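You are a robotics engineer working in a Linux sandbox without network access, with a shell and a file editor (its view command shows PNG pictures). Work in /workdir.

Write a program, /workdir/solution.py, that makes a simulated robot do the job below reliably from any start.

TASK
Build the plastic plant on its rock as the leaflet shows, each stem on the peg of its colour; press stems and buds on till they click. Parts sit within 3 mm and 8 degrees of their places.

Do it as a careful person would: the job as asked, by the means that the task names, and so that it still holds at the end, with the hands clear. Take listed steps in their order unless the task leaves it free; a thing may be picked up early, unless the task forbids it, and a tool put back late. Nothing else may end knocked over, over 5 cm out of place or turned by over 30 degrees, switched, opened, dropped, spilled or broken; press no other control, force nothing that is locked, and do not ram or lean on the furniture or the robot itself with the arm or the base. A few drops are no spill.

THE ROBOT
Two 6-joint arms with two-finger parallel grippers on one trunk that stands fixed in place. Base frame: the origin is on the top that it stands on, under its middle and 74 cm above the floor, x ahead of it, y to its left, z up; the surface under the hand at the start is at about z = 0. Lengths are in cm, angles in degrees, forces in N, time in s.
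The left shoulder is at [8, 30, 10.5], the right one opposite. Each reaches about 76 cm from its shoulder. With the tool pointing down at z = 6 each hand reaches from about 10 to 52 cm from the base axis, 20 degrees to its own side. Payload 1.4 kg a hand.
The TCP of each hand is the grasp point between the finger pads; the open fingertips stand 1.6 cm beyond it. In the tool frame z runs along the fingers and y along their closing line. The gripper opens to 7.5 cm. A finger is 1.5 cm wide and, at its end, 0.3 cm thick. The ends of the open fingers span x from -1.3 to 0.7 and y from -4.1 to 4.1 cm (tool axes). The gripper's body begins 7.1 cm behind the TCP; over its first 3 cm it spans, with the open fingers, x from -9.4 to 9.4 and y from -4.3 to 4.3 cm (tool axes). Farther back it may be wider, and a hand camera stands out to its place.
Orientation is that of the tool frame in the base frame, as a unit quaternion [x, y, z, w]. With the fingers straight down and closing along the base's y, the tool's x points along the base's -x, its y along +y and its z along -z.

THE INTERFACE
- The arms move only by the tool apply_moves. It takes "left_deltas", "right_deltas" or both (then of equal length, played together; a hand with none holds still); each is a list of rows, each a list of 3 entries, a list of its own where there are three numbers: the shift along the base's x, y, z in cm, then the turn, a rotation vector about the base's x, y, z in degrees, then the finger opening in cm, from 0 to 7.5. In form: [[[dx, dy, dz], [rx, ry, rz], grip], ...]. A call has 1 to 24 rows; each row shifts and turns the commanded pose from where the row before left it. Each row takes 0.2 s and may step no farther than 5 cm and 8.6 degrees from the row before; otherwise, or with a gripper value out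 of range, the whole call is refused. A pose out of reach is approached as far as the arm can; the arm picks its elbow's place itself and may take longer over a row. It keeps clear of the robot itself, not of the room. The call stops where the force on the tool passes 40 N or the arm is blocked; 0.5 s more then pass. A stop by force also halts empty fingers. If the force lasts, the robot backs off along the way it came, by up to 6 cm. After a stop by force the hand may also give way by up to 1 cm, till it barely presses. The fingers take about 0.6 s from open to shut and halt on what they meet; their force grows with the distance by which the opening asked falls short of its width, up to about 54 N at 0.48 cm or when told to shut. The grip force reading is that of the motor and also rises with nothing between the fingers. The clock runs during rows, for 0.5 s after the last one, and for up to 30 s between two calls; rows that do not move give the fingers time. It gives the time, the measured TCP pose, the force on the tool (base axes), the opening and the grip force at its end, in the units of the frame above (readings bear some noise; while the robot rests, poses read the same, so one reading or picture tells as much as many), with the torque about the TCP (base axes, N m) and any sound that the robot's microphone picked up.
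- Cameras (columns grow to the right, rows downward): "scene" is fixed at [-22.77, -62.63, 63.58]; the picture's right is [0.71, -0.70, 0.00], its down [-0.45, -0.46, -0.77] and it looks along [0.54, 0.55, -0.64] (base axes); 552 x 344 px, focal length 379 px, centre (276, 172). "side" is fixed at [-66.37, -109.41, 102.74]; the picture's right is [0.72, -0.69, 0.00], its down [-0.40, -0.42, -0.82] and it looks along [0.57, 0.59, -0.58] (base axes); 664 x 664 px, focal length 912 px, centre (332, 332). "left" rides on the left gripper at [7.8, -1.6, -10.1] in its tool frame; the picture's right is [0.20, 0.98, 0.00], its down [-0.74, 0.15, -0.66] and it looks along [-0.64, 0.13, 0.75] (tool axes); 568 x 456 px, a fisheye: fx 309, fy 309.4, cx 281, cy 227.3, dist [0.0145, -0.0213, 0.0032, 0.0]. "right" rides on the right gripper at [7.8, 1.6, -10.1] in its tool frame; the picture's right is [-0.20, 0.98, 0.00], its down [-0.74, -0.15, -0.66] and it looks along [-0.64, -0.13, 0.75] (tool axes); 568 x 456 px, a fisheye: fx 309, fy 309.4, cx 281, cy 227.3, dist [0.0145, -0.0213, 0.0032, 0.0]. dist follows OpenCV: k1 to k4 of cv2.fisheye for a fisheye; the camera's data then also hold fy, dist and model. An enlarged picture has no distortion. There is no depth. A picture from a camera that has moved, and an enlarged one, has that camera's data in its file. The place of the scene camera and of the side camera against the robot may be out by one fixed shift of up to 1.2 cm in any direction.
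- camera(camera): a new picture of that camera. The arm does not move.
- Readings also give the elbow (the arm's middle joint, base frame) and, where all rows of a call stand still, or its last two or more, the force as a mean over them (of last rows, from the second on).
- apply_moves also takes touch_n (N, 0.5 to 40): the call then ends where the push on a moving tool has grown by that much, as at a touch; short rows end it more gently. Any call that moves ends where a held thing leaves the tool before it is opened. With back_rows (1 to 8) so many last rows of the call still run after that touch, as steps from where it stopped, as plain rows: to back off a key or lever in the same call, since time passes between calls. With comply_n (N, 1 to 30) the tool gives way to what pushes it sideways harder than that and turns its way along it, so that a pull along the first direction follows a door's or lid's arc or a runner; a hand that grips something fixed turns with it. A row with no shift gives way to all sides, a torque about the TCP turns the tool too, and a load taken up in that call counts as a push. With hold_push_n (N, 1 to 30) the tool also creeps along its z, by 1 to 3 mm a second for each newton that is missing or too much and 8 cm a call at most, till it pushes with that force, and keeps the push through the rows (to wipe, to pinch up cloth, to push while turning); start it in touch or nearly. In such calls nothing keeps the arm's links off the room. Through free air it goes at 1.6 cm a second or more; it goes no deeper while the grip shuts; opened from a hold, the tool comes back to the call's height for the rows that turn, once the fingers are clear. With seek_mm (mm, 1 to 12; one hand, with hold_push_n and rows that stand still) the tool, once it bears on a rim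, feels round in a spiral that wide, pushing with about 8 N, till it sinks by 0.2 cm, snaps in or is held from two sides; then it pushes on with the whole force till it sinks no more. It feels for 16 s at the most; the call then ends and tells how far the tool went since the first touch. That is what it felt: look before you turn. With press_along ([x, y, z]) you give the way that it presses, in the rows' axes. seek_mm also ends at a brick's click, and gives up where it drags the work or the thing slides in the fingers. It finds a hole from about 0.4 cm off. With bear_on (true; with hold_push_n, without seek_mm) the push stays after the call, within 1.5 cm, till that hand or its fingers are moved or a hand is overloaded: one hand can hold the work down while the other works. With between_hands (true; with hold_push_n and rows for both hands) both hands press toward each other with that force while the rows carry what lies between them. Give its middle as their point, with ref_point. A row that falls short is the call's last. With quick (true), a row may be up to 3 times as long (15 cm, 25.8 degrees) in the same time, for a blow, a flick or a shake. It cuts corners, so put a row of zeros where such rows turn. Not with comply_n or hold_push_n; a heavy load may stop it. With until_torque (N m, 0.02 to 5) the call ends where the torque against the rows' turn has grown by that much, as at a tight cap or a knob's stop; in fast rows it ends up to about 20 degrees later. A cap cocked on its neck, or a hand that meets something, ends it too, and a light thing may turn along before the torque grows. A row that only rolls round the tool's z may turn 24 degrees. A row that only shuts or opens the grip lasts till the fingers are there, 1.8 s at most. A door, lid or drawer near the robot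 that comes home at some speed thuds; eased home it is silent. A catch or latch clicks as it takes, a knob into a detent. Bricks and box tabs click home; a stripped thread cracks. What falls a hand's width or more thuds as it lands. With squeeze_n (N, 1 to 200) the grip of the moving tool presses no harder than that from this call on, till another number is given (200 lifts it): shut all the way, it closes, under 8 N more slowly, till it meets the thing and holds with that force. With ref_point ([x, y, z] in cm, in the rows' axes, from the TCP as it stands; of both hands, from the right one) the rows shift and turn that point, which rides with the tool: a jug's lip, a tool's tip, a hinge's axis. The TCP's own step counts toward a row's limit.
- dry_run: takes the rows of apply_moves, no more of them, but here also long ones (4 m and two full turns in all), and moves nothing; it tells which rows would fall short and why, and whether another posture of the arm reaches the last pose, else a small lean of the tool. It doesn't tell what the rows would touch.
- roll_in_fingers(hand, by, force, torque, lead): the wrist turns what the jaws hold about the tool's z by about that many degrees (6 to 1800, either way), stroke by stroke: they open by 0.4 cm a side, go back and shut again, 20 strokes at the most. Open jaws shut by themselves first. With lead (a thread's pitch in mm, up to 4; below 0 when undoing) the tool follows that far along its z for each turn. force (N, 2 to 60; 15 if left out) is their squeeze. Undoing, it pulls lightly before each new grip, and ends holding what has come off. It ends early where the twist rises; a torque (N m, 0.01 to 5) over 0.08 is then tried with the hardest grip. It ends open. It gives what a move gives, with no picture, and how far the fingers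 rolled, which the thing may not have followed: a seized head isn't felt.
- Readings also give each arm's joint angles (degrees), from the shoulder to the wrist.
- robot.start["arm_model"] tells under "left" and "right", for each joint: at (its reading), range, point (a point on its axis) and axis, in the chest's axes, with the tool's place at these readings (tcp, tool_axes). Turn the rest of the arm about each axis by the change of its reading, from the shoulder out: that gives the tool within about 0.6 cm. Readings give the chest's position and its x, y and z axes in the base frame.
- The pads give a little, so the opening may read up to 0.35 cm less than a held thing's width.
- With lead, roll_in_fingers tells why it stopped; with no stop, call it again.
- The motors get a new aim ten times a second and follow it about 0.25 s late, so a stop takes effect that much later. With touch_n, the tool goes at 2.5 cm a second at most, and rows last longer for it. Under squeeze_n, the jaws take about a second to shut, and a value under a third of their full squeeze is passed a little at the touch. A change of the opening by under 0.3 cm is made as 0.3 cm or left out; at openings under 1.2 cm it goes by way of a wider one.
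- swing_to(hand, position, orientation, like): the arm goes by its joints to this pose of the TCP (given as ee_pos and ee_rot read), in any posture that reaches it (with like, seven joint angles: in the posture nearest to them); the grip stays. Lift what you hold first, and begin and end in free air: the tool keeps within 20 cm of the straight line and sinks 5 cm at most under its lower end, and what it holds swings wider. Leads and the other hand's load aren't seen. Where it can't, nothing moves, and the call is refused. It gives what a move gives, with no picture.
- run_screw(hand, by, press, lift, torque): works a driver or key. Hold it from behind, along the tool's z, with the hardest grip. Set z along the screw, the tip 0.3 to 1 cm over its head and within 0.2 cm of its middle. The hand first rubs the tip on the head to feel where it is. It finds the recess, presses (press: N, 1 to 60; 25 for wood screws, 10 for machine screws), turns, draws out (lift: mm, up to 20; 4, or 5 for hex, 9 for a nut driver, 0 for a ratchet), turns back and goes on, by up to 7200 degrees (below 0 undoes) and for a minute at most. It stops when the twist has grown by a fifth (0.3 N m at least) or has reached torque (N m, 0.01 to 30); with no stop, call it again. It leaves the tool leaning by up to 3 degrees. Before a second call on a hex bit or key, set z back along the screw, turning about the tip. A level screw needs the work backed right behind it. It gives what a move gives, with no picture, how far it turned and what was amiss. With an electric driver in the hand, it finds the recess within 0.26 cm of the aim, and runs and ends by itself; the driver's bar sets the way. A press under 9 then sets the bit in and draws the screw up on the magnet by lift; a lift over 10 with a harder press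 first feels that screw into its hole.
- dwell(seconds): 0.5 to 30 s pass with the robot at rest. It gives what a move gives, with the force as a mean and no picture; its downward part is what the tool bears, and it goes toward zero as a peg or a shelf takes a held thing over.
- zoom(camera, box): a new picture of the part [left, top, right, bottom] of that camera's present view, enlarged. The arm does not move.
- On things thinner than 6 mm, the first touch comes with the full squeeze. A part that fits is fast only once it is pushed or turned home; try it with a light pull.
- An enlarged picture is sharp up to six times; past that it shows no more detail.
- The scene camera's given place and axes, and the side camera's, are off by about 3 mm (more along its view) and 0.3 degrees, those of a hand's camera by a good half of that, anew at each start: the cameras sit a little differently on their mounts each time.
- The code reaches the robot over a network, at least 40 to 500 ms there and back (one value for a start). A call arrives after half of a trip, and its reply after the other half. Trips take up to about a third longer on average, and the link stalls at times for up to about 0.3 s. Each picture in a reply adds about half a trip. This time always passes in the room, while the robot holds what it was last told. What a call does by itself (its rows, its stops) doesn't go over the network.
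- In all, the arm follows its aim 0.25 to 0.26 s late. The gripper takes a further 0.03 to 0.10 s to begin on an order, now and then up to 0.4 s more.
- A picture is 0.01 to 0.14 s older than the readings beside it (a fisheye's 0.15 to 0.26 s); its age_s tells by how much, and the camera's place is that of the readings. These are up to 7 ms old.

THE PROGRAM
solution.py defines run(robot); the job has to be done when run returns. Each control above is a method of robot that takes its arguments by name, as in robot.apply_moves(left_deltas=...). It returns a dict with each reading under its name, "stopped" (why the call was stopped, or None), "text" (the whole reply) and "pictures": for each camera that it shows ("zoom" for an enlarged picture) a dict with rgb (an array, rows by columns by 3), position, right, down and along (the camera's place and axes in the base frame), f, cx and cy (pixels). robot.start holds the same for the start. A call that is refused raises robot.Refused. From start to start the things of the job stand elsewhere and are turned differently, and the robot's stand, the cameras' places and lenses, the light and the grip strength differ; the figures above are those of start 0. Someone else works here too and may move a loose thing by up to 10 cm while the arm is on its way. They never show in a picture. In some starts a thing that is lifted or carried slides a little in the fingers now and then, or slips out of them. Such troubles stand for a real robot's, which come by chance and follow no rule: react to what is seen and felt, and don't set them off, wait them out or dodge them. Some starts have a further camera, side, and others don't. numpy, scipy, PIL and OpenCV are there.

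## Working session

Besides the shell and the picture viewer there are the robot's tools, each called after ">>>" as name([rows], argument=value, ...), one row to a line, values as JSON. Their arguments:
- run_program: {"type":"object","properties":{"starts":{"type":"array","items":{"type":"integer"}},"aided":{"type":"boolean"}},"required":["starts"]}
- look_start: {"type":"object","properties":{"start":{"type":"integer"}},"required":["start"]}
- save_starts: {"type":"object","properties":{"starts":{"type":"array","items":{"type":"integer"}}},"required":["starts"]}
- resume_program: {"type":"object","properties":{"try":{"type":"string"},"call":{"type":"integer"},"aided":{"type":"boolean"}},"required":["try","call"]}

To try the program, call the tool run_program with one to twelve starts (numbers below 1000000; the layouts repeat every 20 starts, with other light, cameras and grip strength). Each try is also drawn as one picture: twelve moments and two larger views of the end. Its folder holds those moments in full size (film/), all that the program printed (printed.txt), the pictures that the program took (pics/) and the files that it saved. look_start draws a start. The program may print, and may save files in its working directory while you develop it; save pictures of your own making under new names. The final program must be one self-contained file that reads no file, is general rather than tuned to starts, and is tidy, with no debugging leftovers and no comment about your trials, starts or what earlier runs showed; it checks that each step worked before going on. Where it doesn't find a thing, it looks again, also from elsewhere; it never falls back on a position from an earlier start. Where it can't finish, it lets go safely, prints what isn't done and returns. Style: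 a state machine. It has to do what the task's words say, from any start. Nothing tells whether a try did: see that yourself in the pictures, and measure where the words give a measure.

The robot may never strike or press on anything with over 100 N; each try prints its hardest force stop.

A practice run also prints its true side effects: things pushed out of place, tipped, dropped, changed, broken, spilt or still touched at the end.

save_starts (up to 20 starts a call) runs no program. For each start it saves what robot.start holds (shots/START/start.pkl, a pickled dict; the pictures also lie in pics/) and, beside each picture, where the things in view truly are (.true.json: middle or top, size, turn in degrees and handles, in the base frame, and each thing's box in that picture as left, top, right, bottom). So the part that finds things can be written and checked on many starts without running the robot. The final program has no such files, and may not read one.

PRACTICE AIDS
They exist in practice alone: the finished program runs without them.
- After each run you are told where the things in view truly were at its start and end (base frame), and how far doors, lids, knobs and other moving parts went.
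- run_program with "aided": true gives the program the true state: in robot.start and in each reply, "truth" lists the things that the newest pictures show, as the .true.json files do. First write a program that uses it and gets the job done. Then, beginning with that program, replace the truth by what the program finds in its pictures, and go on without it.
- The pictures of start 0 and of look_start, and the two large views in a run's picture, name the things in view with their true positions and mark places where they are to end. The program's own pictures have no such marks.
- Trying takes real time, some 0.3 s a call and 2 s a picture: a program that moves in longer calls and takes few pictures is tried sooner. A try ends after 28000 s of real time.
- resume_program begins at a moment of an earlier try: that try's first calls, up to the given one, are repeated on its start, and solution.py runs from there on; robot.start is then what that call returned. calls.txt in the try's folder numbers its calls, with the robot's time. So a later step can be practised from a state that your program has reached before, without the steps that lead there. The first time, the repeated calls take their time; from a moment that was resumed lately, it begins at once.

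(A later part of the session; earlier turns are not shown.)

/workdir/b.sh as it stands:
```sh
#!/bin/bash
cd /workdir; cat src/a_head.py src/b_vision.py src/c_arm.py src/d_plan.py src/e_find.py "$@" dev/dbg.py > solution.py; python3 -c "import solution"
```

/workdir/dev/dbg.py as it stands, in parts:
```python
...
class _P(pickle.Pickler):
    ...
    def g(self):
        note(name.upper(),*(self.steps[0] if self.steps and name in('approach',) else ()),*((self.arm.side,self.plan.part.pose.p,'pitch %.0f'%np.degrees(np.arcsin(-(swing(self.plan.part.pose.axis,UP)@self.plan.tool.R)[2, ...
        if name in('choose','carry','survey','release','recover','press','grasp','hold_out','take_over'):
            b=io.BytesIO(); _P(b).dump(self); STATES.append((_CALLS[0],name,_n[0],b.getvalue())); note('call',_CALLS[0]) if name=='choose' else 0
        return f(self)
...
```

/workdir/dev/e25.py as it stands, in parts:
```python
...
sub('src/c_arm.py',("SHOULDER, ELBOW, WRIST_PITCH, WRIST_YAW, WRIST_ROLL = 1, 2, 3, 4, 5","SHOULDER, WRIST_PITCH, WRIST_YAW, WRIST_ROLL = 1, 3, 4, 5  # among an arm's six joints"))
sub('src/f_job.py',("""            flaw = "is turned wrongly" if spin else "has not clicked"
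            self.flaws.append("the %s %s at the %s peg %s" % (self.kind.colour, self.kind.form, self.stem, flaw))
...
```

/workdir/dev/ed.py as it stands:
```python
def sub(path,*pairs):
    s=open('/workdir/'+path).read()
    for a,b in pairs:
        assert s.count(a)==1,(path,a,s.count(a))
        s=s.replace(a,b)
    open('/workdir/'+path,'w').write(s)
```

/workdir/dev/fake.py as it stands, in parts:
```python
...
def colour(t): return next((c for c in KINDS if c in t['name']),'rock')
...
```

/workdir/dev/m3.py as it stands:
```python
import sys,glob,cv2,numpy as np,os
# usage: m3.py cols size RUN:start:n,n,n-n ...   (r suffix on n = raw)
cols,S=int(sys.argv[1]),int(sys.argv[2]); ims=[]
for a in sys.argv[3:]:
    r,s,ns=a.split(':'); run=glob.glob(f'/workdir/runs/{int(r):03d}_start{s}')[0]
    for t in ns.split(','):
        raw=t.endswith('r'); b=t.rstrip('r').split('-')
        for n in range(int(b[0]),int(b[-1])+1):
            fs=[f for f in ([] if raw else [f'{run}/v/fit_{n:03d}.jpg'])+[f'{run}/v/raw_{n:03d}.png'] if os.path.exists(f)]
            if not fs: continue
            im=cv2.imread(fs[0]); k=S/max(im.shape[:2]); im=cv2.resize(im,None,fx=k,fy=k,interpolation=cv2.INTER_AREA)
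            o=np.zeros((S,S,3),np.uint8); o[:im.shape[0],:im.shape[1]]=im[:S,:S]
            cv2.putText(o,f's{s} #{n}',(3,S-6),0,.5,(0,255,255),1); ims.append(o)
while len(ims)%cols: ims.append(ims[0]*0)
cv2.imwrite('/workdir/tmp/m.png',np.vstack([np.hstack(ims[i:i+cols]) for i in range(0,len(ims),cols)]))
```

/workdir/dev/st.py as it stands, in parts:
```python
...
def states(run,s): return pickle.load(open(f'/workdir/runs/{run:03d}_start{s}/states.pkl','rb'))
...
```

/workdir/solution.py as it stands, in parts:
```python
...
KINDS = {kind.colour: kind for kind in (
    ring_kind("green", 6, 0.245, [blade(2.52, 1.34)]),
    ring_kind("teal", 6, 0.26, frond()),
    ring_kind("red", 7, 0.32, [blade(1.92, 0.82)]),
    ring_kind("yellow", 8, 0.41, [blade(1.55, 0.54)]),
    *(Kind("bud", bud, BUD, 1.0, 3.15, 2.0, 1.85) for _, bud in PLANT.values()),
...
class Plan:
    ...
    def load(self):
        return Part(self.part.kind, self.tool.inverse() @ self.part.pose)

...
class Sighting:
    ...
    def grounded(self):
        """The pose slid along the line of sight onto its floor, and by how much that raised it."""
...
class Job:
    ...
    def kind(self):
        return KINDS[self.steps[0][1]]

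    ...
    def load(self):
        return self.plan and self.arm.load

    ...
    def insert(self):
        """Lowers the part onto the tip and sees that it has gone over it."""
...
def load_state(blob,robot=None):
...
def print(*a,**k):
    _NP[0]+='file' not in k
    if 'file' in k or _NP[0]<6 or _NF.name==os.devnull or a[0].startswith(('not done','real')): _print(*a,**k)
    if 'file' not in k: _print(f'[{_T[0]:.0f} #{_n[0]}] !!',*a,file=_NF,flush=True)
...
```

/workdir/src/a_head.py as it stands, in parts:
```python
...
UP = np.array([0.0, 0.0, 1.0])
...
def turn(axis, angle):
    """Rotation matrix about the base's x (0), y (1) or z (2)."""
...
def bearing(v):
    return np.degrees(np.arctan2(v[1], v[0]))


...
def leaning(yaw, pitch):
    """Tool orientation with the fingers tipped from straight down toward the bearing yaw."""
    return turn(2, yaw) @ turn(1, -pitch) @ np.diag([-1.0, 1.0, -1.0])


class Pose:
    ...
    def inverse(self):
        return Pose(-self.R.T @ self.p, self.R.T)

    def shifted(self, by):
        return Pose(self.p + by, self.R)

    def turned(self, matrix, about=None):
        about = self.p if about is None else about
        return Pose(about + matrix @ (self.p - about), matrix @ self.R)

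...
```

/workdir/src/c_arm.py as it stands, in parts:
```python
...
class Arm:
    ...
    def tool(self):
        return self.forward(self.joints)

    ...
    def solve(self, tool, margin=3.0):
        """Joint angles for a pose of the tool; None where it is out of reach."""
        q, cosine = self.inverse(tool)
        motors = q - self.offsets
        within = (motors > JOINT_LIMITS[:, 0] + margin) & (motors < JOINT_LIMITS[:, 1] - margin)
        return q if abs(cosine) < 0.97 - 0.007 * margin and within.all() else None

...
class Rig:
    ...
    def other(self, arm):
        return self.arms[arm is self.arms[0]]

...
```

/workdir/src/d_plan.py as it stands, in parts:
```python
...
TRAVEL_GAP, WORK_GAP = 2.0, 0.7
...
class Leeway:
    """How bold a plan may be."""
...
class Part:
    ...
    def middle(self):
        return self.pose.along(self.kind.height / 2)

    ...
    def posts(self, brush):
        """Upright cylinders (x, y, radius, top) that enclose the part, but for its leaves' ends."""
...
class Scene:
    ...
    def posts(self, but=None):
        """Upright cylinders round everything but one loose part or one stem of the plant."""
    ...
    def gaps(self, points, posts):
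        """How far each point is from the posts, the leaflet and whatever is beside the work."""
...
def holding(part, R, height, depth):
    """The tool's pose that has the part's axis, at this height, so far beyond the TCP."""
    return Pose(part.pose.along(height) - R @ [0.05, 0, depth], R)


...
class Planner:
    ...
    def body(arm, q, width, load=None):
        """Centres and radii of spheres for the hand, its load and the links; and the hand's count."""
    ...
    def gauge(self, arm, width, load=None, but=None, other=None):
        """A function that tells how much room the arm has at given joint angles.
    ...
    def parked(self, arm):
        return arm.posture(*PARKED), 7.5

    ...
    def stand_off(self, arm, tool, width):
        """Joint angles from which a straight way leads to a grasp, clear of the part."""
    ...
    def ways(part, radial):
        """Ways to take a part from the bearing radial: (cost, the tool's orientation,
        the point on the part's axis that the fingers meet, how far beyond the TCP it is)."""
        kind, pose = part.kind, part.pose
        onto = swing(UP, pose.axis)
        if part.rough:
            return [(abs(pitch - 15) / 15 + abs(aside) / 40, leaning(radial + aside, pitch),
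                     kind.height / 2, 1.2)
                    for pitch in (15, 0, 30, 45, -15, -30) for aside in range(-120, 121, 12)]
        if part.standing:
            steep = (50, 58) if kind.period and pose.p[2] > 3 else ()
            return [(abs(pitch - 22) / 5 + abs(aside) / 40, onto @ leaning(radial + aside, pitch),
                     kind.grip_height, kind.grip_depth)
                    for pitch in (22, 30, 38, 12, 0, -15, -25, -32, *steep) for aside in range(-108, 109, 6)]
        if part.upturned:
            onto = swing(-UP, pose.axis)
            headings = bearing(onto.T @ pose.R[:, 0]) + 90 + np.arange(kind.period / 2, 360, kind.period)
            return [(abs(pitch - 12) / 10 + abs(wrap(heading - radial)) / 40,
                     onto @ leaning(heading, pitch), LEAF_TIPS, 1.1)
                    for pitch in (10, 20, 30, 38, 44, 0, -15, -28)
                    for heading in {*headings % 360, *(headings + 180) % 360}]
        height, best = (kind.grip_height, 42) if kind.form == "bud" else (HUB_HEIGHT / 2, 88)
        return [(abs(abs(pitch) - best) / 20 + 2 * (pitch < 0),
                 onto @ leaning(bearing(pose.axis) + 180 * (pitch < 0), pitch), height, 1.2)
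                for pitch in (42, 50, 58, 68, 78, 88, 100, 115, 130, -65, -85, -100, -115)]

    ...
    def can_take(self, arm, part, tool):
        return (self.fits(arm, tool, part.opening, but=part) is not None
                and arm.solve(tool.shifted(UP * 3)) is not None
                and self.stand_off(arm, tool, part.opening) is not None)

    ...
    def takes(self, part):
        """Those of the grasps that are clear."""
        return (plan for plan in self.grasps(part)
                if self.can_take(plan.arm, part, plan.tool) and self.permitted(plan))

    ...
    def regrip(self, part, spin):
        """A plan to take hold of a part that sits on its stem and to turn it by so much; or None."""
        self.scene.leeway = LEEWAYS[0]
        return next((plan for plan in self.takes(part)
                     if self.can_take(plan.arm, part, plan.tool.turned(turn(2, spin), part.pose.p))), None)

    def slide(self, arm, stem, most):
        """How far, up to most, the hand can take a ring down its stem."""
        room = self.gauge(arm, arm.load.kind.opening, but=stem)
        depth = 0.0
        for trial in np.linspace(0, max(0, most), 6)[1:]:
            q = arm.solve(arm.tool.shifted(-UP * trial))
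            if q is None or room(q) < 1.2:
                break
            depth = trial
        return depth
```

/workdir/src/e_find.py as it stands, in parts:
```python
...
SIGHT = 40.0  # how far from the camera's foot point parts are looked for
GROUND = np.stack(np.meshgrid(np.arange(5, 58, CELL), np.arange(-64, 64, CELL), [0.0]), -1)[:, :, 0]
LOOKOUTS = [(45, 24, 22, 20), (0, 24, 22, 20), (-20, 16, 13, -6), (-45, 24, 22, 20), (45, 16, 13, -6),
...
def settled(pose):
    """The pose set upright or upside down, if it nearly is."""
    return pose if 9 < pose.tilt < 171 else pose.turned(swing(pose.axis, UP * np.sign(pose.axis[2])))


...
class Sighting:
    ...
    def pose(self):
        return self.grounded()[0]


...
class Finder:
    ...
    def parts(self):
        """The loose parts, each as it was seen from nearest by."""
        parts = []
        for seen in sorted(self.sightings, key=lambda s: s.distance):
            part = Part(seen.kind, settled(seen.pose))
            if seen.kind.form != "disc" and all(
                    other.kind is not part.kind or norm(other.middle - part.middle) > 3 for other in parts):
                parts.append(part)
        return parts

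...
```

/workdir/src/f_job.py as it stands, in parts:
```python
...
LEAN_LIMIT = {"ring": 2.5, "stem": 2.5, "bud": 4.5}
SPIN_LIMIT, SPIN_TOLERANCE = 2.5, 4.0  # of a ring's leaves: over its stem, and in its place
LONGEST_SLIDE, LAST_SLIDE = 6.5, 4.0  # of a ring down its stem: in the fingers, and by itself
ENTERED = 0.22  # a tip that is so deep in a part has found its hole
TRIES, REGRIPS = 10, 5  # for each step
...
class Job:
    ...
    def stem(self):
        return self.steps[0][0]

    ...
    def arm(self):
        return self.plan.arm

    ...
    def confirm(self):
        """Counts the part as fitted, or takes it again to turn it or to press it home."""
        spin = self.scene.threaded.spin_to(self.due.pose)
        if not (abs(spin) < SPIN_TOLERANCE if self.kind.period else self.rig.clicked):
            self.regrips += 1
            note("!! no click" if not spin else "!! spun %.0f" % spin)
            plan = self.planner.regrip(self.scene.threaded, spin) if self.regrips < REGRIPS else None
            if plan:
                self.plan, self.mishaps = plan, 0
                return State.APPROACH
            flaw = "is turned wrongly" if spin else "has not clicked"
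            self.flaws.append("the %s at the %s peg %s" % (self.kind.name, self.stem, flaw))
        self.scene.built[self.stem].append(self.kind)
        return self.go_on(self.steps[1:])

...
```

View /workdir/tmp/m.png

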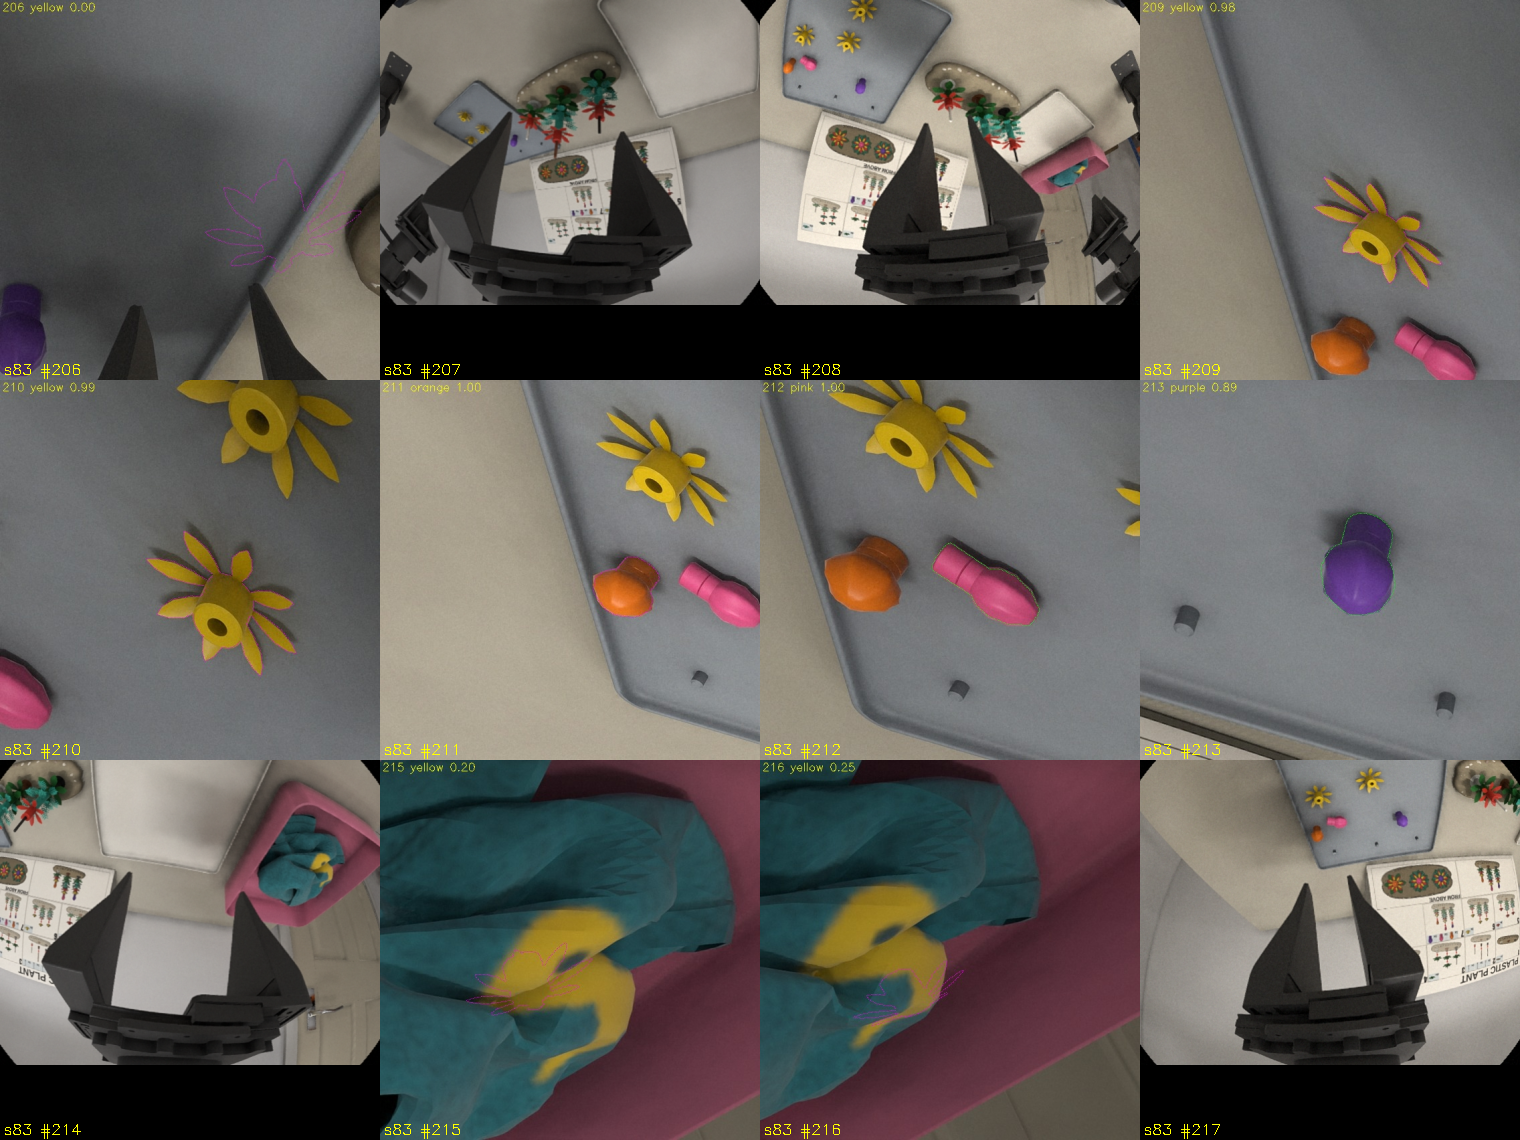

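```bash
cd /workdir/dev; python3 m3.py 3 500 45:83:218,217r,237,238,239,240
```

```text
(no output)
```

View /workdir/tmp/m.png

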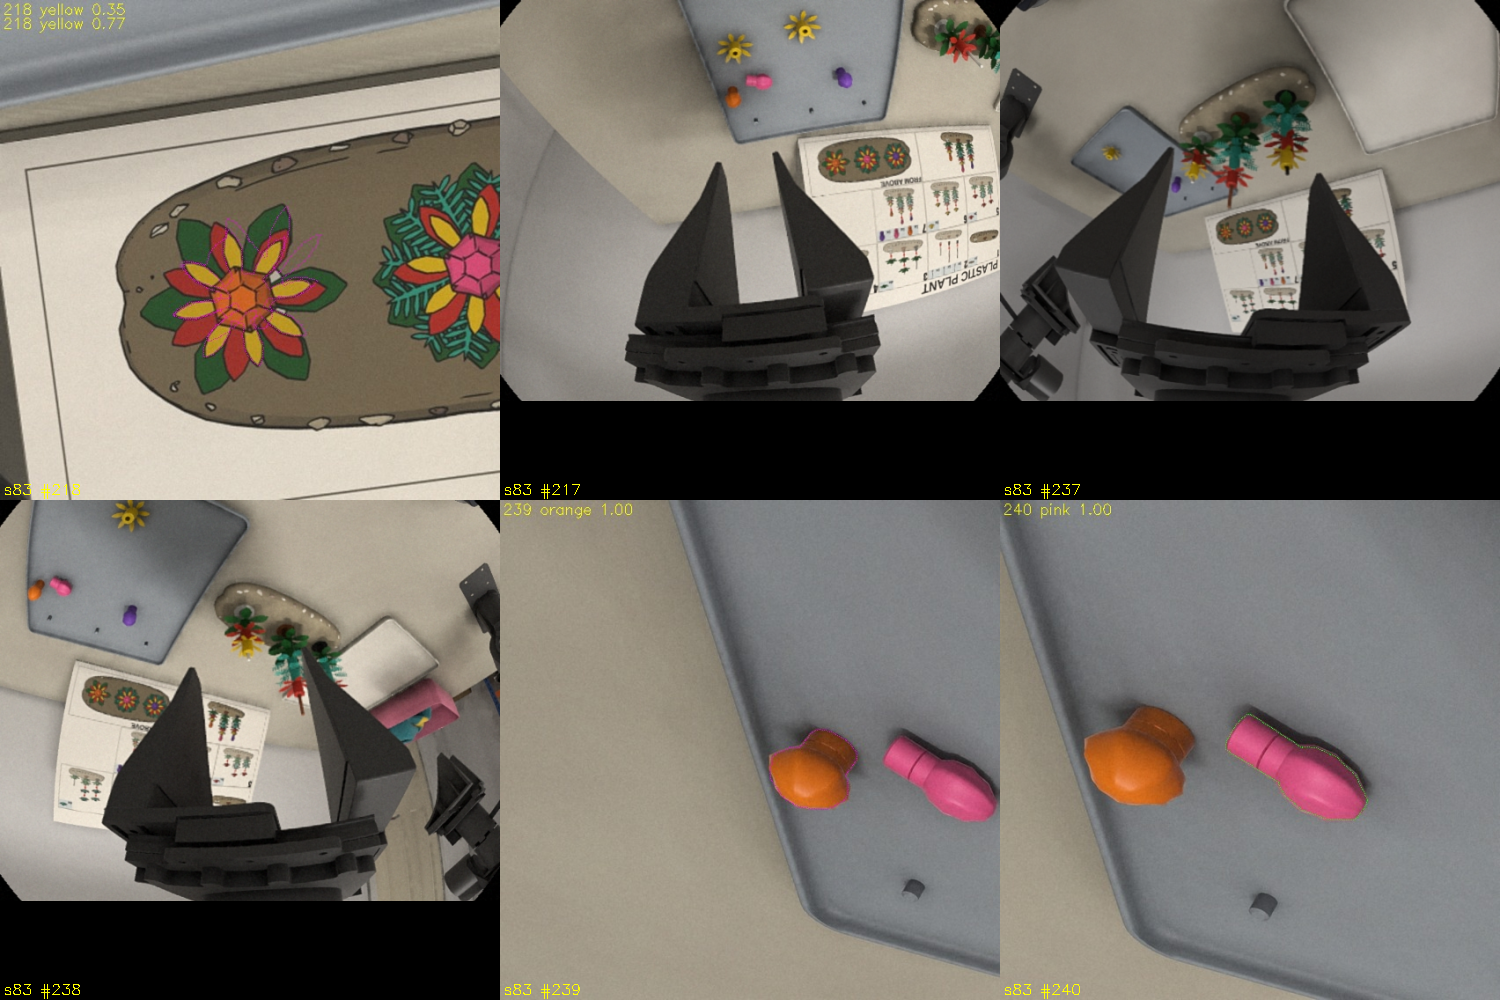

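View /workdir/runs/045_start83/film.png

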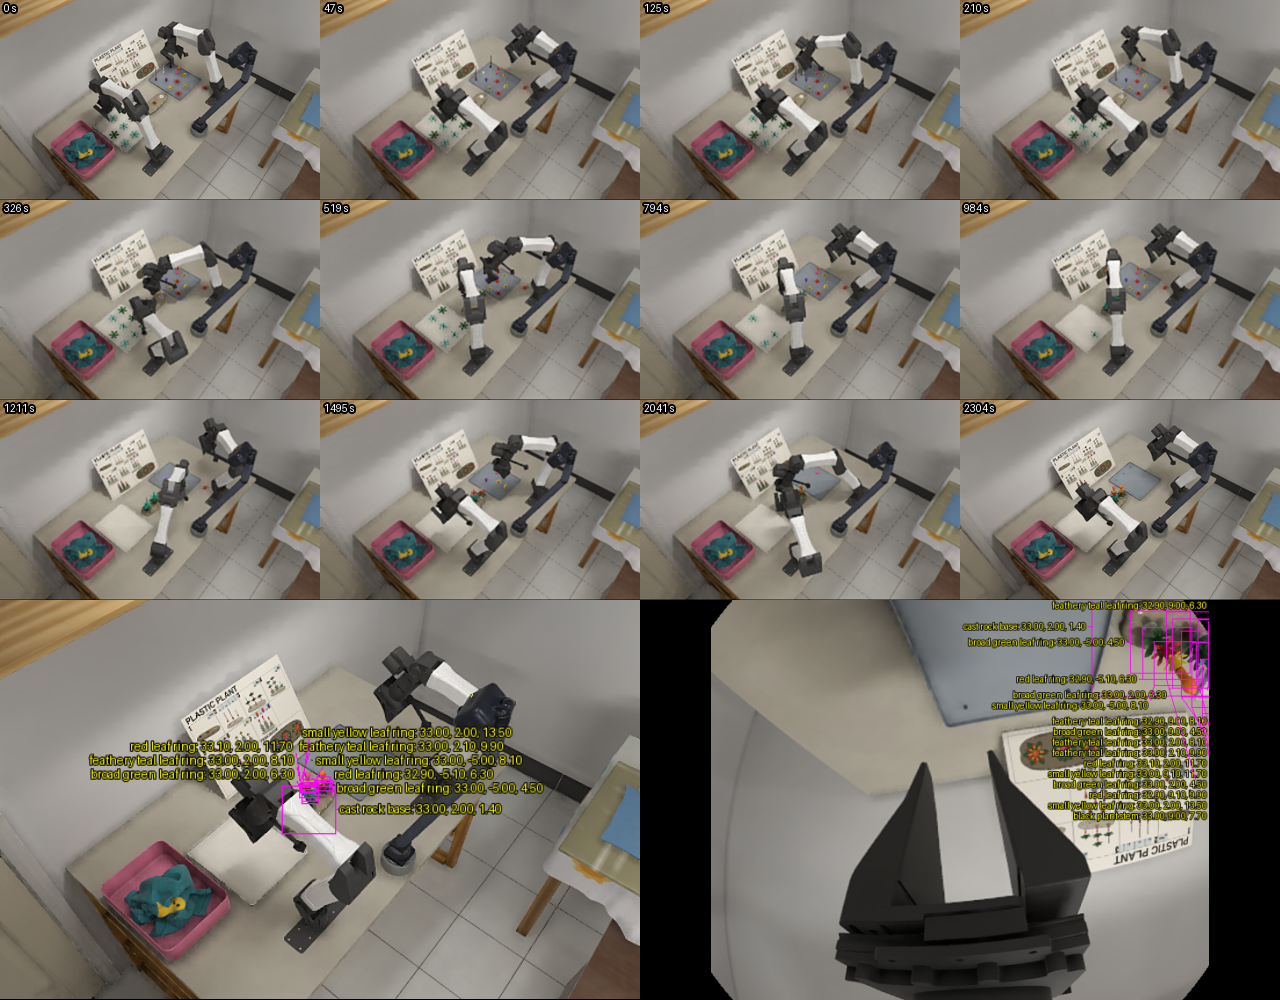

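```bash
cd /workdir/dev; cat st.py; cat fv.py; grep -h "APPROACH" ../runs/0[2-4]*/log.txt | sed 's/.*APPROACH//' | tr -d '[]' | awk '$4>47.5 {print $2,$4,$5,$6}' | sort | uniq | head -30; cat > q20.py <<'EOF'
import sys,glob,pickle,re
sys.path.insert(0,'/workdir')
import solution as S, numpy as np
rows=[]
for d in sorted(glob.glob('/workdir/runs/04[145]_*')):
    try: st=pickle.load(open(d+'/states.pkl','rb'))
    except Exception as e: continue
    seen=set(); first=True
    for c,name,n,blob in st:
        if name!='choose': continue
        j=S.load_state(blob)
        key=tuple(round(float(s.local.p[0]),4) for s in j.finder.sightings)
        if key in seen: continue
        seen.add(key)
        for s in j.finder.sightings:
            if s.kind.form=='disc': continue
            p,r=s.grounded()
            rows.append((d[-12:],first,s.kind.colour,p.p[0]-j.scene.rock.p[0],p.p[1],r,p.tilt,s.distance))
        first=False
for first in(True,False):
  for form in('ring','bud','stem'):
    R=np.array([r[3:] for r in rows if r[1]==first and S.KINDS[r[2]].form==form])
    if len(R): print(first,form,len(R),'x',np.percentile(R[:,0],[0,50,99,100]),'rise',np.percentile(R[:,2],[0,1,50,99,100]),'tilt',np.percentile(R[:,3],[50,90,99,100]))
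for r in rows:
    if abs(r[5])>2 or r[3]>15 or (S.KINDS[r[2]].form=='ring' and r[6]>12): print(r[:3],np.array(r[3:]))
EOF
python3 q20.py
```

```text
import sys,pickle,numpy as np
sys.path.insert(0,'/workdir')
import solution as S
from solution import *
np.set_printoptions(precision=2,suppress=True,linewidth=200)
def states(run,s): return pickle.load(open(f'/workdir/runs/{run:03d}_start{s}/states.pkl','rb'))
def state(run,s,name,n): return load_state([x for x in states(run,s) if x[1]==name and x[2]==n][-1][3])
def moves(run,s): return pickle.load(open(f'/workdir/runs/{run:03d}_start{s}/moves.pkl','rb'))
from st import *
import glob,cv2
S.View.__init__=S._vinit
def view(d,f):
    pic=dict(f['meta']); pic['rgb']=cv2.imread(f"{d}/v/raw_{f['n']:03d}.png")[...,::-1].copy()
    return View(pic,Pose(*f['cam']),f['meta'].get('cast',1.0))
def refit(v,f):
    shape=Shape(*f['pieces']) if f['pieces'] is not None else KINDS[f['colour']].shape
    return S._match(v,shape,f['colour'],[Pose(*g) for g in f['guesses']],f['reach'],f['spread'],Shape(*f['hidden']) if f['hidden'] else None)
def fits(pat):
    for d in sorted(glob.glob('/workdir/runs/'+pat)):
        for f in pickle.load(open(d+'/fits.pkl','rb')): yield d,f
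black 48.11 -29.96 0.42
black 48.34 -30.07 0.41
brown 47.79 -14.03 0.42
brown 47.97 -14.07 0.41
purple 49.24 -19.43 0.41
white 47.96 -22.02 0.42
white 48.15 -22.08 0.41
white 49.19 16.74 2.16
white 49.4 16.58 2.06
white 50.03 14.79 1.61
white 50.03 15.6 2.06
white 51.96 16.93 3.13
white 52.38 -20.23 1.09
white 52.84 -20.03 -0.04
yellow 57.7 -18.69 2.52
True ring 507 x [-22.84   0.75  12.2   12.36] rise [-0.73 -0.5  -0.07  0.56  0.73] tilt [ 0.37  1.04  1.81 14.75]
True bud 96 x [ 5.73  7.17  9.94 10.2 ] rise [-0.67 -0.65  0.13  1.35  1.48] tilt [ 1.18 82.36 84.13 87.57]
True stem 95 x [12.56 13.23 13.82 13.99] rise [-0.23 -0.15  0.53  1.5   1.93] tilt [0.98 2.36 3.79 3.8 ]
False ring 151 x [-21.68   0.6   12.12  24.58] rise [-1.14 -0.52  0.02  0.84  4.22] tilt [  0.61   1.57  11.69 128.5 ]
False bud 51 x [-1.85  7.2  12.52 14.89] rise [-0.78 -0.75  0.35  1.3   1.33] tilt [ 0.62 82.13 83.63 84.24]
False stem 12 x [-2.89 13.09 13.26 13.26] rise [0.67 0.73 1.3  1.97 1.97] tilt [0.83 0.92 0.97 0.97]
('/041_start67', True, 'red') [ -7.05 -41.96  -0.11  14.75  31.68]
('/045_start83', False, 'yellow') [ 24.58 -18.69   4.22 128.5   55.23]
('/045_start87', True, 'red') [ -6.95 -42.11  -0.13  14.7   31.76]
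('/045_start87', False, 'red') [ -6.94 -42.07  -0.14  14.49  31.89]
```

```bash
cd /workdir/dev; cat > q21.py <<'EOF'
from st import *
import time
class R:
    Refused=RuntimeError
    def dry_run(s,**k): return {'text':''}
for s in map(int,sys.argv[1:]):
    out=[]
    for c,name,n,blob in states(45,s):
        if name!='release': continue
        j=load_state(blob,R())
        if not j.kind.period: continue
        for a in j.rig.arms: a.load=None
        r=''
        for spin in(10,-10,25):
            t=j.due; t.pose=t.pose.turned(turn(2,-spin)); j.scene.threaded=t
            p=j.planner.regrip(t,spin)
            r+='-' if p is None else p.arm.side[0]
        out.append(j.stem[:2]+'<'+j.kind.colour[:2]+':'+r)
    print(s,' '.join(out),flush=True)
EOF
time python3 q21.py 85 86 87 88
```

```text
85 wh<gr:rrr bl<gr:lll br<gr:--- br<gr:rrr bl<te:lll bl<te:lll br<te:rrr br<te:rrr wh<re:rrr bl<re:lll br<re:rrr wh<ye:rrr bl<ye:rrr br<ye:rrr
86 wh<gr:lll bl<gr:lll br<gr:--- br<gr:lll bl<te:lll bl<te:lll br<te:lll br<te:lll wh<re:lll bl<re:lll br<re:lll wh<ye:lll bl<ye:lll br<ye:lll
87 wh<gr:rrr bl<gr:lll br<gr:--- br<gr:rrr bl<te:lll bl<te:lll br<te:rrr br<te:rrr wh<re:rrr bl<re:lll br<re:rrr wh<ye:rrr bl<ye:lll br<ye:rrr
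88 wh<gr:rrr bl<gr:lll br<gr:--- br<gr:lrl bl<te:lll bl<te:lll br<te:rrr br<te:lll wh<re:rrr bl<re:lll br<re:lll wh<ye:rrr bl<ye:lll br<ye:lll
real	0m56.922s
user	0m56.661s
sys	0m0.088s
```

```bash
cd /workdir/dev; cat > q22.py <<'EOF'
from st import *
class R:
    Refused=RuntimeError
    def dry_run(s,**k): return {'text':''}
for s in map(int,sys.argv[1:]):
    for c,name,n,blob in states(45,s):
        if name!='release': continue
        j=load_state(blob,R())
        if not(j.stem=='brown' and len(j.scene.built['brown'])==1): continue
        for a in j.rig.arms: a.load=None
        for brush in(0,0.6,1.0,1.2):
          j.scene.leeway=Leeway(brush=brush); out=[]
          for spin in(10,-10,25):
            t=j.due; t.pose=t.pose.turned(turn(2,-spin)); j.scene.threaded=t
            P=j.planner
            pl=[p for p in P.takes(t) if P.can_take(p.arm,t,p.tool.turned(turn(2,spin),t.pose.p))]
            out.append((len(pl),pl and (pl[0].arm.side[0],round(180-pl[0].tool.tilt),round(bearing(pl[0].tool.R[:,1])-90),round(P.gauge(pl[0].arm,2.6,None,t,P.parked(j.rig.other(pl[0].arm)))(pl[0].arm.solve(pl[0].tool)),2))))
          print(s,brush,out,flush=True)
EOF
time python3 q22.py 85 86 87 88
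```

```text
85 0 [(0, []), (0, []), (0, [])]
85 0.6 [(0, []), (0, []), (0, [])]
85 1.0 [(0, []), (0, []), (0, [])]
85 1.2 [(0, []), (0, []), (0, [])]
86 0 [(0, []), (0, []), (0, [])]
86 0.6 [(0, []), (0, []), (0, [])]
86 1.0 [(0, []), (0, []), (0, [])]
86 1.2 [(0, []), (0, []), (0, [])]
87 0 [(0, []), (0, []), (0, [])]
87 0.6 [(0, []), (0, []), (0, [])]
87 1.0 [(0, []), (0, []), (0, [])]
87 1.2 [(0, []), (0, []), (0, [])]
88 0 [(0, []), (0, []), (0, [])]
88 0.6 [(0, []), (0, []), (0, [])]
88 1.0 [(0, []), (0, []), (0, [])]
88 1.2 [(0, []), (0, []), (0, [])]
real	0m52.774s
user	0m52.572s
sys	0m0.105s
```

```bash
cd /workdir/dev; cat > q23.py <<'EOF'
from st import *
class R:
    Refused=RuntimeError
    def dry_run(s,**k): return {'text':''}
for s in map(int,sys.argv[1:]):
    for c,name,n,blob in states(45,s):
        if name!='release': continue
        j=load_state(blob,R())
        if not(j.stem=='brown' and len(j.scene.built['brown'])==1): continue
        for a in j.rig.arms: a.load=None
        t=j.due; j.scene.threaded=t; P=j.planner
        for brush in(0,1.0):
         j.scene.leeway=Leeway(brush=brush)
         for arm in j.rig.arms:
          for pitch in(38,44,50,54,58,64):
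            out=[]
            for aside in range(-48,49,12):
              tool=holding(t,leaning(bearing(t.pose.p-arm.base)+aside,pitch),1.6,1.0); q=arm.solve(tool)
              if q is None: out.append('   x  '); continue
              pts,rad,cnt=P.body(arm,q,2.6); g=j.scene.gaps(pts,j.scene.posts(t))-rad; i=g.argmin()
              loc=tool.inverse()@pts[i]
              out.append('%.1f%s(%d,%d)'%(g[i],'s' if P.stand_off(arm,tool,2.6) is not None else '',loc[0],loc[2]))
            print(s,brush,arm.side[0],pitch,*out)
EOF
time python3 q23.py 88
```

```text
88 0 l 38 -0.9s(1,-8) -1.1s(1,-8) -0.7s(1,-7) -0.4s(1,-7) -1.0s(0,-7) -0.2s(0,-5) -0.2s(-6,-6) -0.2s(-6,-5) -0.2s(-6,-6)
88 0 l 44 -0.9s(1,-7) -1.2s(1,-7) -0.8s(1,-7) -0.5s(1,-6) -0.9s(0,-7) -0.3s(-6,-6) -0.3s(-6,-6) -0.3s(-6,-6) -0.3s(-6,-6)
88 0 l 50 -0.8s(1,-7) -0.9s(1,-7) -0.7s(1,-5) -0.5s(-4,-12) -1.2s(0,-6) -0.2s(-2,-6) -0.0s(-7,-6) -0.0s(-8,-6) -0.0s(-7,-5)
88 0 l 54 -1.1s(-4,-12) -1.1s(-4,-12) -1.1s(-4,-12) -0.6s(-4,-11) -1.0s(-2,-7) -0.2s(-4,-7) 0.0s(-7,-5) 0.0s(-8,-5) 0.0s(-8,-6)
88 0 l 58 -1.6s(-4,-12) -1.6s(-4,-12) -1.6s(-4,-11) -0.4s(0,-6) -0.9s(-2,-6) -0.2s(-4,-6) 0.5s(-6,-5) 0.6s(-8,-6) 0.6s(-8,-6)
88 0 l 64 -1.9s(-4,-12) -1.8s(-4,-11) -0.8(-4,-12) -0.4s(0,-6) -1.1s(-2,-6) -0.2s(-6,-6) 0.5s(9,-8) 0.5s(9,-8) 0.5s(9,-8)
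88 0 r 38 -0.2s(-6,-5) -0.2s(-6,-5) -0.2s(-6,-5) -0.2s(-6,-6) -0.7s(1,-5) -0.4s(1,-6) -0.2s(-6,-5) -0.2s(-6,-5) -0.2s(-6,-5)
88 0 r 44 -0.3s(-6,-6) -0.3s(-6,-6) -0.3s(-6,-5) -0.3s(-6,-6) -0.7s(1,-6) -0.7s(1,-6) -0.3s(1,-7) -0.3s(1,-7) -0.3s(1,-7)
88 0 r 50 -0.0s(-8,-6) -0.0s(-7,-6) -0.0s(-8,-6) -0.1s(0,-6) -0.5s(0,-6) -0.8s(1,-6) -0.4s(1,-6) -0.8s(1,-7) -0.9s(1,-7)
88 0 r 54 0.0s(-8,-6) 0.0s(-8,-6) 0.0s(-7,-6) 0.0s(-7,-6) -0.8s(0,-5) -0.7s(1,-6) -0.4s(1,-5) -0.7s(1,-6) -0.9s(1,-6)
88 0 r 58 0.6s(-7,-5) 0.6s(-8,-6) 0.6s(-7,-5) 0.4s(0,-5) -0.9s(0,-6) -0.6s(0,-6) -0.5s(1,-5) -0.8s(1,-5) -1.1s(1,-5)
88 0 r 64 0.5s(9,-8) 0.5s(9,-8) 0.5s(9,-8) 0.0s(-2,-5) -0.5s(0,-5) -0.8s(0,-6) -0.6s(9,-11) -0.9s(1,-6) -1.3s(1,-6)
88 1.0 l 38 -0.9s(1,-8) -1.1s(1,-8) -0.7s(1,-7) -0.4s(1,-7) -1.0s(0,-7) -0.2s(0,-5) -0.2s(-6,-6) -0.2s(-6,-5) -0.2s(-6,-6)
88 1.0 l 44 -0.9s(1,-7) -1.2s(1,-7) -0.8s(1,-7) -0.5s(1,-6) -0.9s(0,-7) -0.3s(-6,-6) -0.3s(-6,-6) -0.3s(-6,-6) -0.3s(-6,-6)
88 1.0 l 50 -0.8s(1,-7) -0.9s(1,-7) -0.7s(1,-5) -0.5s(-4,-12) -1.2s(0,-6) -0.2s(-2,-6) -0.0s(-7,-6) -0.0s(-8,-6) -0.0s(-7,-5)
88 1.0 l 54 -1.1s(-4,-12) -1.1s(-4,-12) -1.1s(-4,-12) -0.6s(-4,-11) -1.0s(-2,-7) -0.2s(-4,-7) 0.0s(-7,-5) 0.0s(-8,-5) 0.0s(-8,-6)
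88 1.0 l 58 -1.6s(-4,-12) -1.6s(-4,-12) -1.6s(-4,-11) -0.4s(0,-6) -0.9s(-2,-6) -0.2s(-4,-6) 0.5s(-6,-5) 0.6s(-8,-6) 0.6s(-8,-6)
88 1.0 l 64 -1.9s(-4,-12) -1.8s(-4,-11) -0.8(-4,-12) -0.4s(0,-6) -1.1s(-2,-6) -0.2s(-6,-6) 0.5s(9,-8) 0.5s(9,-8) 0.5s(9,-8)
88 1.0 r 38 -0.2s(-6,-5) -0.2s(-6,-5) -0.2s(-6,-5) -0.2s(-6,-6) -0.7s(1,-5) -0.4s(1,-6) -0.2s(-6,-5) -0.2s(-6,-5) -0.2s(-6,-5)
88 1.0 r 44 -0.3s(-6,-6) -0.3s(-6,-6) -0.3s(-6,-5) -0.3s(-6,-6) -0.7s(1,-6) -0.7s(1,-6) -0.3s(1,-7) -0.3s(1,-7) -0.3s(1,-7)
88 1.0 r 50 -0.0s(-8,-6) -0.0s(-7,-6) -0.0s(-8,-6) -0.1s(0,-6) -0.5s(0,-6) -0.8s(1,-6) -0.4s(1,-6) -0.8s(1,-7) -0.9s(1,-7)
88 1.0 r 54 0.0s(-8,-6) 0.0s(-8,-6) 0.0s(-7,-6) 0.0s(-7,-6) -0.8s(0,-5) -0.7s(1,-6) -0.4s(1,-5) -0.7s(1,-6) -0.9s(1,-6)
88 1.0 r 58 0.6s(-7,-5) 0.6s(-8,-6) 0.6s(-7,-5) 0.4s(0,-5) -0.9s(0,-6) -0.6s(0,-6) -0.5s(1,-5) -0.8s(1,-5) -1.1s(1,-5)
88 1.0 r 64 0.5s(9,-8) 0.5s(9,-8) 0.5s(9,-8) 0.0s(-2,-5) -0.5s(0,-5) -0.8s(0,-6) -0.4s(1,-6) -0.9s(1,-6) -1.3s(1,-6)
real	0m2.380s
user	0m2.446s
sys	0m0.080s
```

```bash
cd /workdir/dev; cat > e26.py <<'EOF'
from ed import sub
sub('src/d_plan.py',("steep = (50, 58) if","steep = (50, 58, 61) if"),
("            if q is None or room(q) < 1.2:\n","            if q is None or room(q) < WORK_GAP:\n"))
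sub('src/e_find.py',
("""GROUND = np.stack""","""LEAFLET_DISTANCE = 21.0  # what seems to lie farther behind the rock is a drawing on the leaflet
GROUND = np.stack"""),
("""        parts = []
        for seen in sorted(self.sightings, key=lambda s: s.distance):
            part = Part(seen.kind, settled(seen.pose))
            if seen.kind.form != "disc" and all(
""","""        parts, rock = [], self.scene.rock
        for seen in sorted(self.sightings, key=lambda s: s.distance):
            part = Part(seen.kind, settled(seen.pose))
            drawn = rock is not None and part.middle[0] > rock.p[0] + LEAFLET_DISTANCE
            if seen.kind.form != "disc" and not drawn and all(
"""))
sub('src/f_job.py',
("""SPIN_LIMIT, SPIN_TOLERANCE = 2.5, 4.0  # of a ring's leaves: over its stem, and in its place
""","""SPIN_LIMIT, SPIN_TOLERANCE = 2.5, 4.0  # of a ring's leaves: over its stem, and in its place
SPIN_ALLOWED = 7.0  # where no hand can turn the ring any more
"""),
("""            flaw = "is turned wrongly" if spin else "has not clicked"
            self.flaws.append("the %s at the %s peg %s" % (self.kind.name, self.stem, flaw))
""","""            if not spin or abs(spin) > SPIN_ALLOWED:
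                flaw = "is turned wrongly" if spin else "has not clicked"
                self.flaws.append("the %s at the %s peg %s" % (self.kind.name, self.stem, flaw))
"""))
EOF
python3 e26.py; ../b.sh src/f_job.py; time python3 q21.py 85 86 87 88; cat > q24.py <<'EOF'
from st import *
for s in range(80,92):
    out=[]
    for c,name,n,blob in states(45,s):
        if name!='release': continue
        j=load_state(blob)
        if not j.kind.period: continue
        arm=j.arm; h=(j.mouth-j.scene.threaded.pose.p)[2]
        if h>5:
            room=j.planner.gauge(arm,2.6,but=j.stem)
            out.append('%s<%s %.1f'%(j.stem[:2],j.kind.colour[:2],h)+str(np.round([room(arm.solve(arm.tool.shifted(-UP*d),-9)) for d in(0,1,2,4,6)],1)))
    print(s,*out)
EOF
python3 q24.py
```

```text
85 wh<gr:rrr bl<gr:lll br<gr:rrr br<gr:rrr bl<te:lll bl<te:lll br<te:rrr br<te:rrr wh<re:rrr bl<re:lll br<re:rrr wh<ye:rrr bl<ye:rrr br<ye:rrr
86 wh<gr:lll bl<gr:lll br<gr:lll br<gr:lll bl<te:lll bl<te:lll br<te:lll br<te:lll wh<re:lll bl<re:lll br<re:lll wh<ye:lll bl<ye:lll br<ye:lll
87 wh<gr:rrr bl<gr:lll br<gr:rrr br<gr:rrr bl<te:lll bl<te:lll br<te:rrr br<te:rrr wh<re:rrr bl<re:lll br<re:rrr wh<ye:rrr bl<ye:lll br<ye:rrr
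88 wh<gr:rrr bl<gr:lll br<gr:lll br<gr:lrl bl<te:lll bl<te:lll br<te:rrr br<te:lll wh<re:rrr bl<re:lll br<re:lll wh<ye:rrr bl<ye:lll br<ye:lll
80
81 wh<gr 5.2[1.6 1.1 0.4 0.4 0.2]
82 wh<gr 5.7[ 1.2  1.2  0.8  0.4 -0. ]
83 wh<gr 5.8[ 1.1  1.1  0.7  0.3 -0.1] bl<gr 5.1[ 1.7  1.1  0.9 -0.6 -0.6]
84 wh<gr 5.2[1.3 0.9 0.9 0.4 0.2] br<gr 10.8[0.7 0.5 0.7 1.3 1.8]
85 wh<gr 5.1[1.6 1.1 0.1 0.  0. ]
86 bl<gr 5.3[1.7 1.  1.  1.  1. ] br<gr 5.2[2.1 1.3 0.8 0.5 0.5]
87
88 wh<gr 5.1[ 1.3  0.8  0.8 -0.  -0.1]
89 wh<gr 5.0[ 1.2  0.8  0.7  0.  -0. ] br<gr 5.1[ 2.1  1.1  0.1 -0.6 -1. ]
90 wh<gr 5.0[ 0.9  0.6  0.6 -0.  -0. ]
91 wh<gr 5.1[1.4 0.9 0.9 0.3 0.1]
real	1m0.181s
user	0m58.909s
sys	0m0.155s
```

```bash
cd /workdir/dev; cat > e27.py <<'EOF'
from ed import sub
sub('src/d_plan.py',("""        depth = 0.0
        for trial in np.linspace(0, max(0, most), 6)[1:]:""","""        depth, least = 0.0, np.clip(room(arm.joints) - 0.3, 0.3, 1.2)
        for trial in np.linspace(0, max(0, most), 6)[1:]:"""),
("            if q is None or room(q) < WORK_GAP:\n","            if q is None or room(q) < least:\n"))
EOF
python3 e27.py; ../b.sh src/f_job.py; cat resume.txt | head; cd ../runs; grep -n -B22 -A12 "spun -16" 045_start84/log.txt | cut -c1-170; grep -n -B12 -A8 "does not see" 045_start91/log.txt | cut -c1-170;  grep -n -B12 -A12 "cannot go on" 045_start84/log.txt | cut -c1-170
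```

```text
041_start66 853
---
041_start75 857
125-[716 #135] SLIDE
126-[720 #135] slid 5.9 [-1.5  1.6 -0.8]
127-[722 #135] RELEASE
128-[735 #136] twin 0.78 0.52
129-[735 #136] check 0.92 [ 0.15 -0.12 -0.31] spin 1
130-[735 #136] CONFIRM
131-[735 #136] CHOOSE
132-[735 #136] call 403
133-[735 #136] APPROACH black teal left [36.79 27.1   0.4 ] pitch 22 
134-[744 #137] GRASP
135-[756 #138] load 0.90 [-0.05 -0.13 -0.03] turn 1 1.16
136-[756 #138] CARRY
137-[772 #139] ALIGN
138-[772 #141] align 0 [ 0.25 -0.04 -1.1 ] [-0.7 -0.7 -0.1] miss 0.14 gap 1.10
139-[781 #143] align 1 [ 0.04 -0.08 -0.78] [-1.4 -0.8 -0.4] miss 0.04 gap 0.78
140-[781 #143] INSERT
141-[784 #144] insert 0 0.39 [-1.5  1.  -0.8]
142-[784 #144] SLIDE
143-[788 #144] slid 4.1 [ 1.  -1.1  1.1]
144-[790 #144] RELEASE
145-[804 #145] check 0.83 [-0.    0.04 -0.04] spin 16
146-[804 #145] CONFIRM
147:[804 #145] !! spun -16
148-[804 #145] APPROACH black teal left [33.6   9.68  5.53] pitch 58 
149-[814 #146] check 0.77 [ 0.23 -0.25 -0.21] spin 1
150-[814 #146] GRASP
151-[827 #146] TWIST
152-[829 #146] twist -16.664537086403072 [ 0.5 -0.7 -0.2]
153-[835 #146] twist 0.0 [-0.5 -0.5  0.9]
154-[835 #146] RELEASE
155-[848 #147] check 0.85 [-0.02  0.02 -0.1 ] spin -1
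156-[848 #147] CONFIRM
157-[848 #147] CHOOSE
158-[848 #147] call 456
159-[848 #147] APPROACH black teal left [45.68 26.99  0.41] pitch 22 
251-[1136 #195] insert 0 0.73 [-1.3  0.1 -0.8]
252-[1136 #195] SLIDE
253-[1138 #195] RELEASE
254-[1150 #196] check 0.97 [-0.13 -0.25  0.15] spin 0
255-[1150 #196] CONFIRM
256-[1150 #196] CHOOSE
257-[1150 #196] call 675
258-[1150 #196] APPROACH black yellow right [ 33.53 -30.53   0.41] pitch 30 
259-[1158 #197] GRASP
260-[1169 #198] load 0.93 [ 0.16 -0.04 -0.16] turn 1 1.23
261-[1169 #198] CARRY
262-[1185 #199] ALIGN
263:[1185 #200] !! align: the right hand's camera does not see the part
264-[1185 #200] RECOVER
265-[1200 #200] astray right [-0.26  0.27 -0.28  1.25 -0.2  -0.31]
266-[1200 #201] load 0.94 [ 0.04  0.01 -0.02] turn 24 1.14
267-[1200 #201] CARRY
268-[1221 #202] ALIGN
269-[1221 #204] align 0 [-0.33  0.24 -1.28] [ 0.9 -0.5  0.4] miss 0.43 gap 1.28
270-[1239 #206] align 1 [-0.07  0.17 -0.92] [ 1.6 -1.7 -0.4] miss 0.15 gap 0.92
271-[1242 #208] align 2 [ 0.07  0.07 -0.95] [ 1.1 -2.  -0.4] miss 0.02 gap 0.95
313-[1598 #242] lean [ 2.99 -1.49 -0.  ]
314-[1600 #242]    >> None ['heard: snap']
315-[1600 #242] press 5 [-0.01  0.06 -0.24] [2.1  3.18 8.94] 1.86
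316-[1602 #242] RELEASE
317-[1616 #243] check 0.96 [-0.19 -0.2   0.23] spin 0
318-[1616 #243] CONFIRM
319-[1616 #243] CHOOSE
320-[1616 #243] call 835
321-[1616 #243] APPROACH black purple right [ 40.82 -17.61   0.41] pitch 30 
322-[1624 #244] GRASP
323-[1634 #245] load 0.84 [-0.03  0.07  0.05] turn 6 1.89
324-[1634 #245] CARRY
325:[1634 #245] !! cannot go on as held
326-[1634 #245] SET_DOWN
327-[1648 #245] CHOOSE
328-[1648 #245] call 850
329-[1648 #245] APPROACH black purple left [ 34.46 -14.14   0.39] pitch 22 
330-[1665 #246] GRASP
331-[1679 #247] load 0.83 [-0.06 -0.04  0.08] turn 5 1.9
332-[1679 #247] CARRY
333-[1707 #248] ALIGN
334-[1707 #250] align 0 [ 0.36 -0.15 -1.97] [-0.3 -2.7  0.1] miss 0.12 gap 1.97
335-[1713 #252] align 1 [ 0.12  0.02 -0.42] [-1.  -2.2  0. ] miss 0.09 gap 0.42
336-[1726 #254] align 2 [ 0.01 -0.02 -0.44] [-0.1 -1.6  0. ] miss 0.03 gap 0.43
337-[1726 #254] INSERT
```

```bash
cd /workdir; ls -ld --time-style=full-iso runs/045_*/ runs/044_start79 dev/e25.py | awk '{print $6,$7,$9}'; df -h /workdir | tail -1; grep -l "left the tool" runs/0[234]*/log.txt | xargs grep -c "left the tool" | head -40
```

```text
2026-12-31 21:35:59.684743493 dev/e25.py
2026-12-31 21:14:48.588697036 runs/044_start79
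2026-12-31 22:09:34.900817148 runs/045_start80/
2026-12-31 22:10:16.068818653 runs/045_start81/
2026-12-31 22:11:10.052820626 runs/045_start82/
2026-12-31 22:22:58.624846523 runs/045_start83/
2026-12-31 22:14:04.568827004 runs/045_start84/
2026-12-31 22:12:02.696822550 runs/045_start85/
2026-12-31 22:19:57.032839886 runs/045_start86/
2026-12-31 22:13:11.492825064 runs/045_start87/
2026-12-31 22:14:40.081683004 runs/045_start88/
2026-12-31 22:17:55.660835450 runs/045_start89/
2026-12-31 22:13:54.048826620 runs/045_start90/
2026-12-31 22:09:09.192816208 runs/045_start91/
/dev/vda        252G   22G   60G  27% /
runs/024_start0/log.txt:2
runs/025_start5/log.txt:2
runs/025_start8/log.txt:2
runs/027_start4/log.txt:2
runs/027_start8/log.txt:6
runs/028_start25/log.txt:2
runs/044_start68/log.txt:2
runs/045_start89/log.txt:2
```

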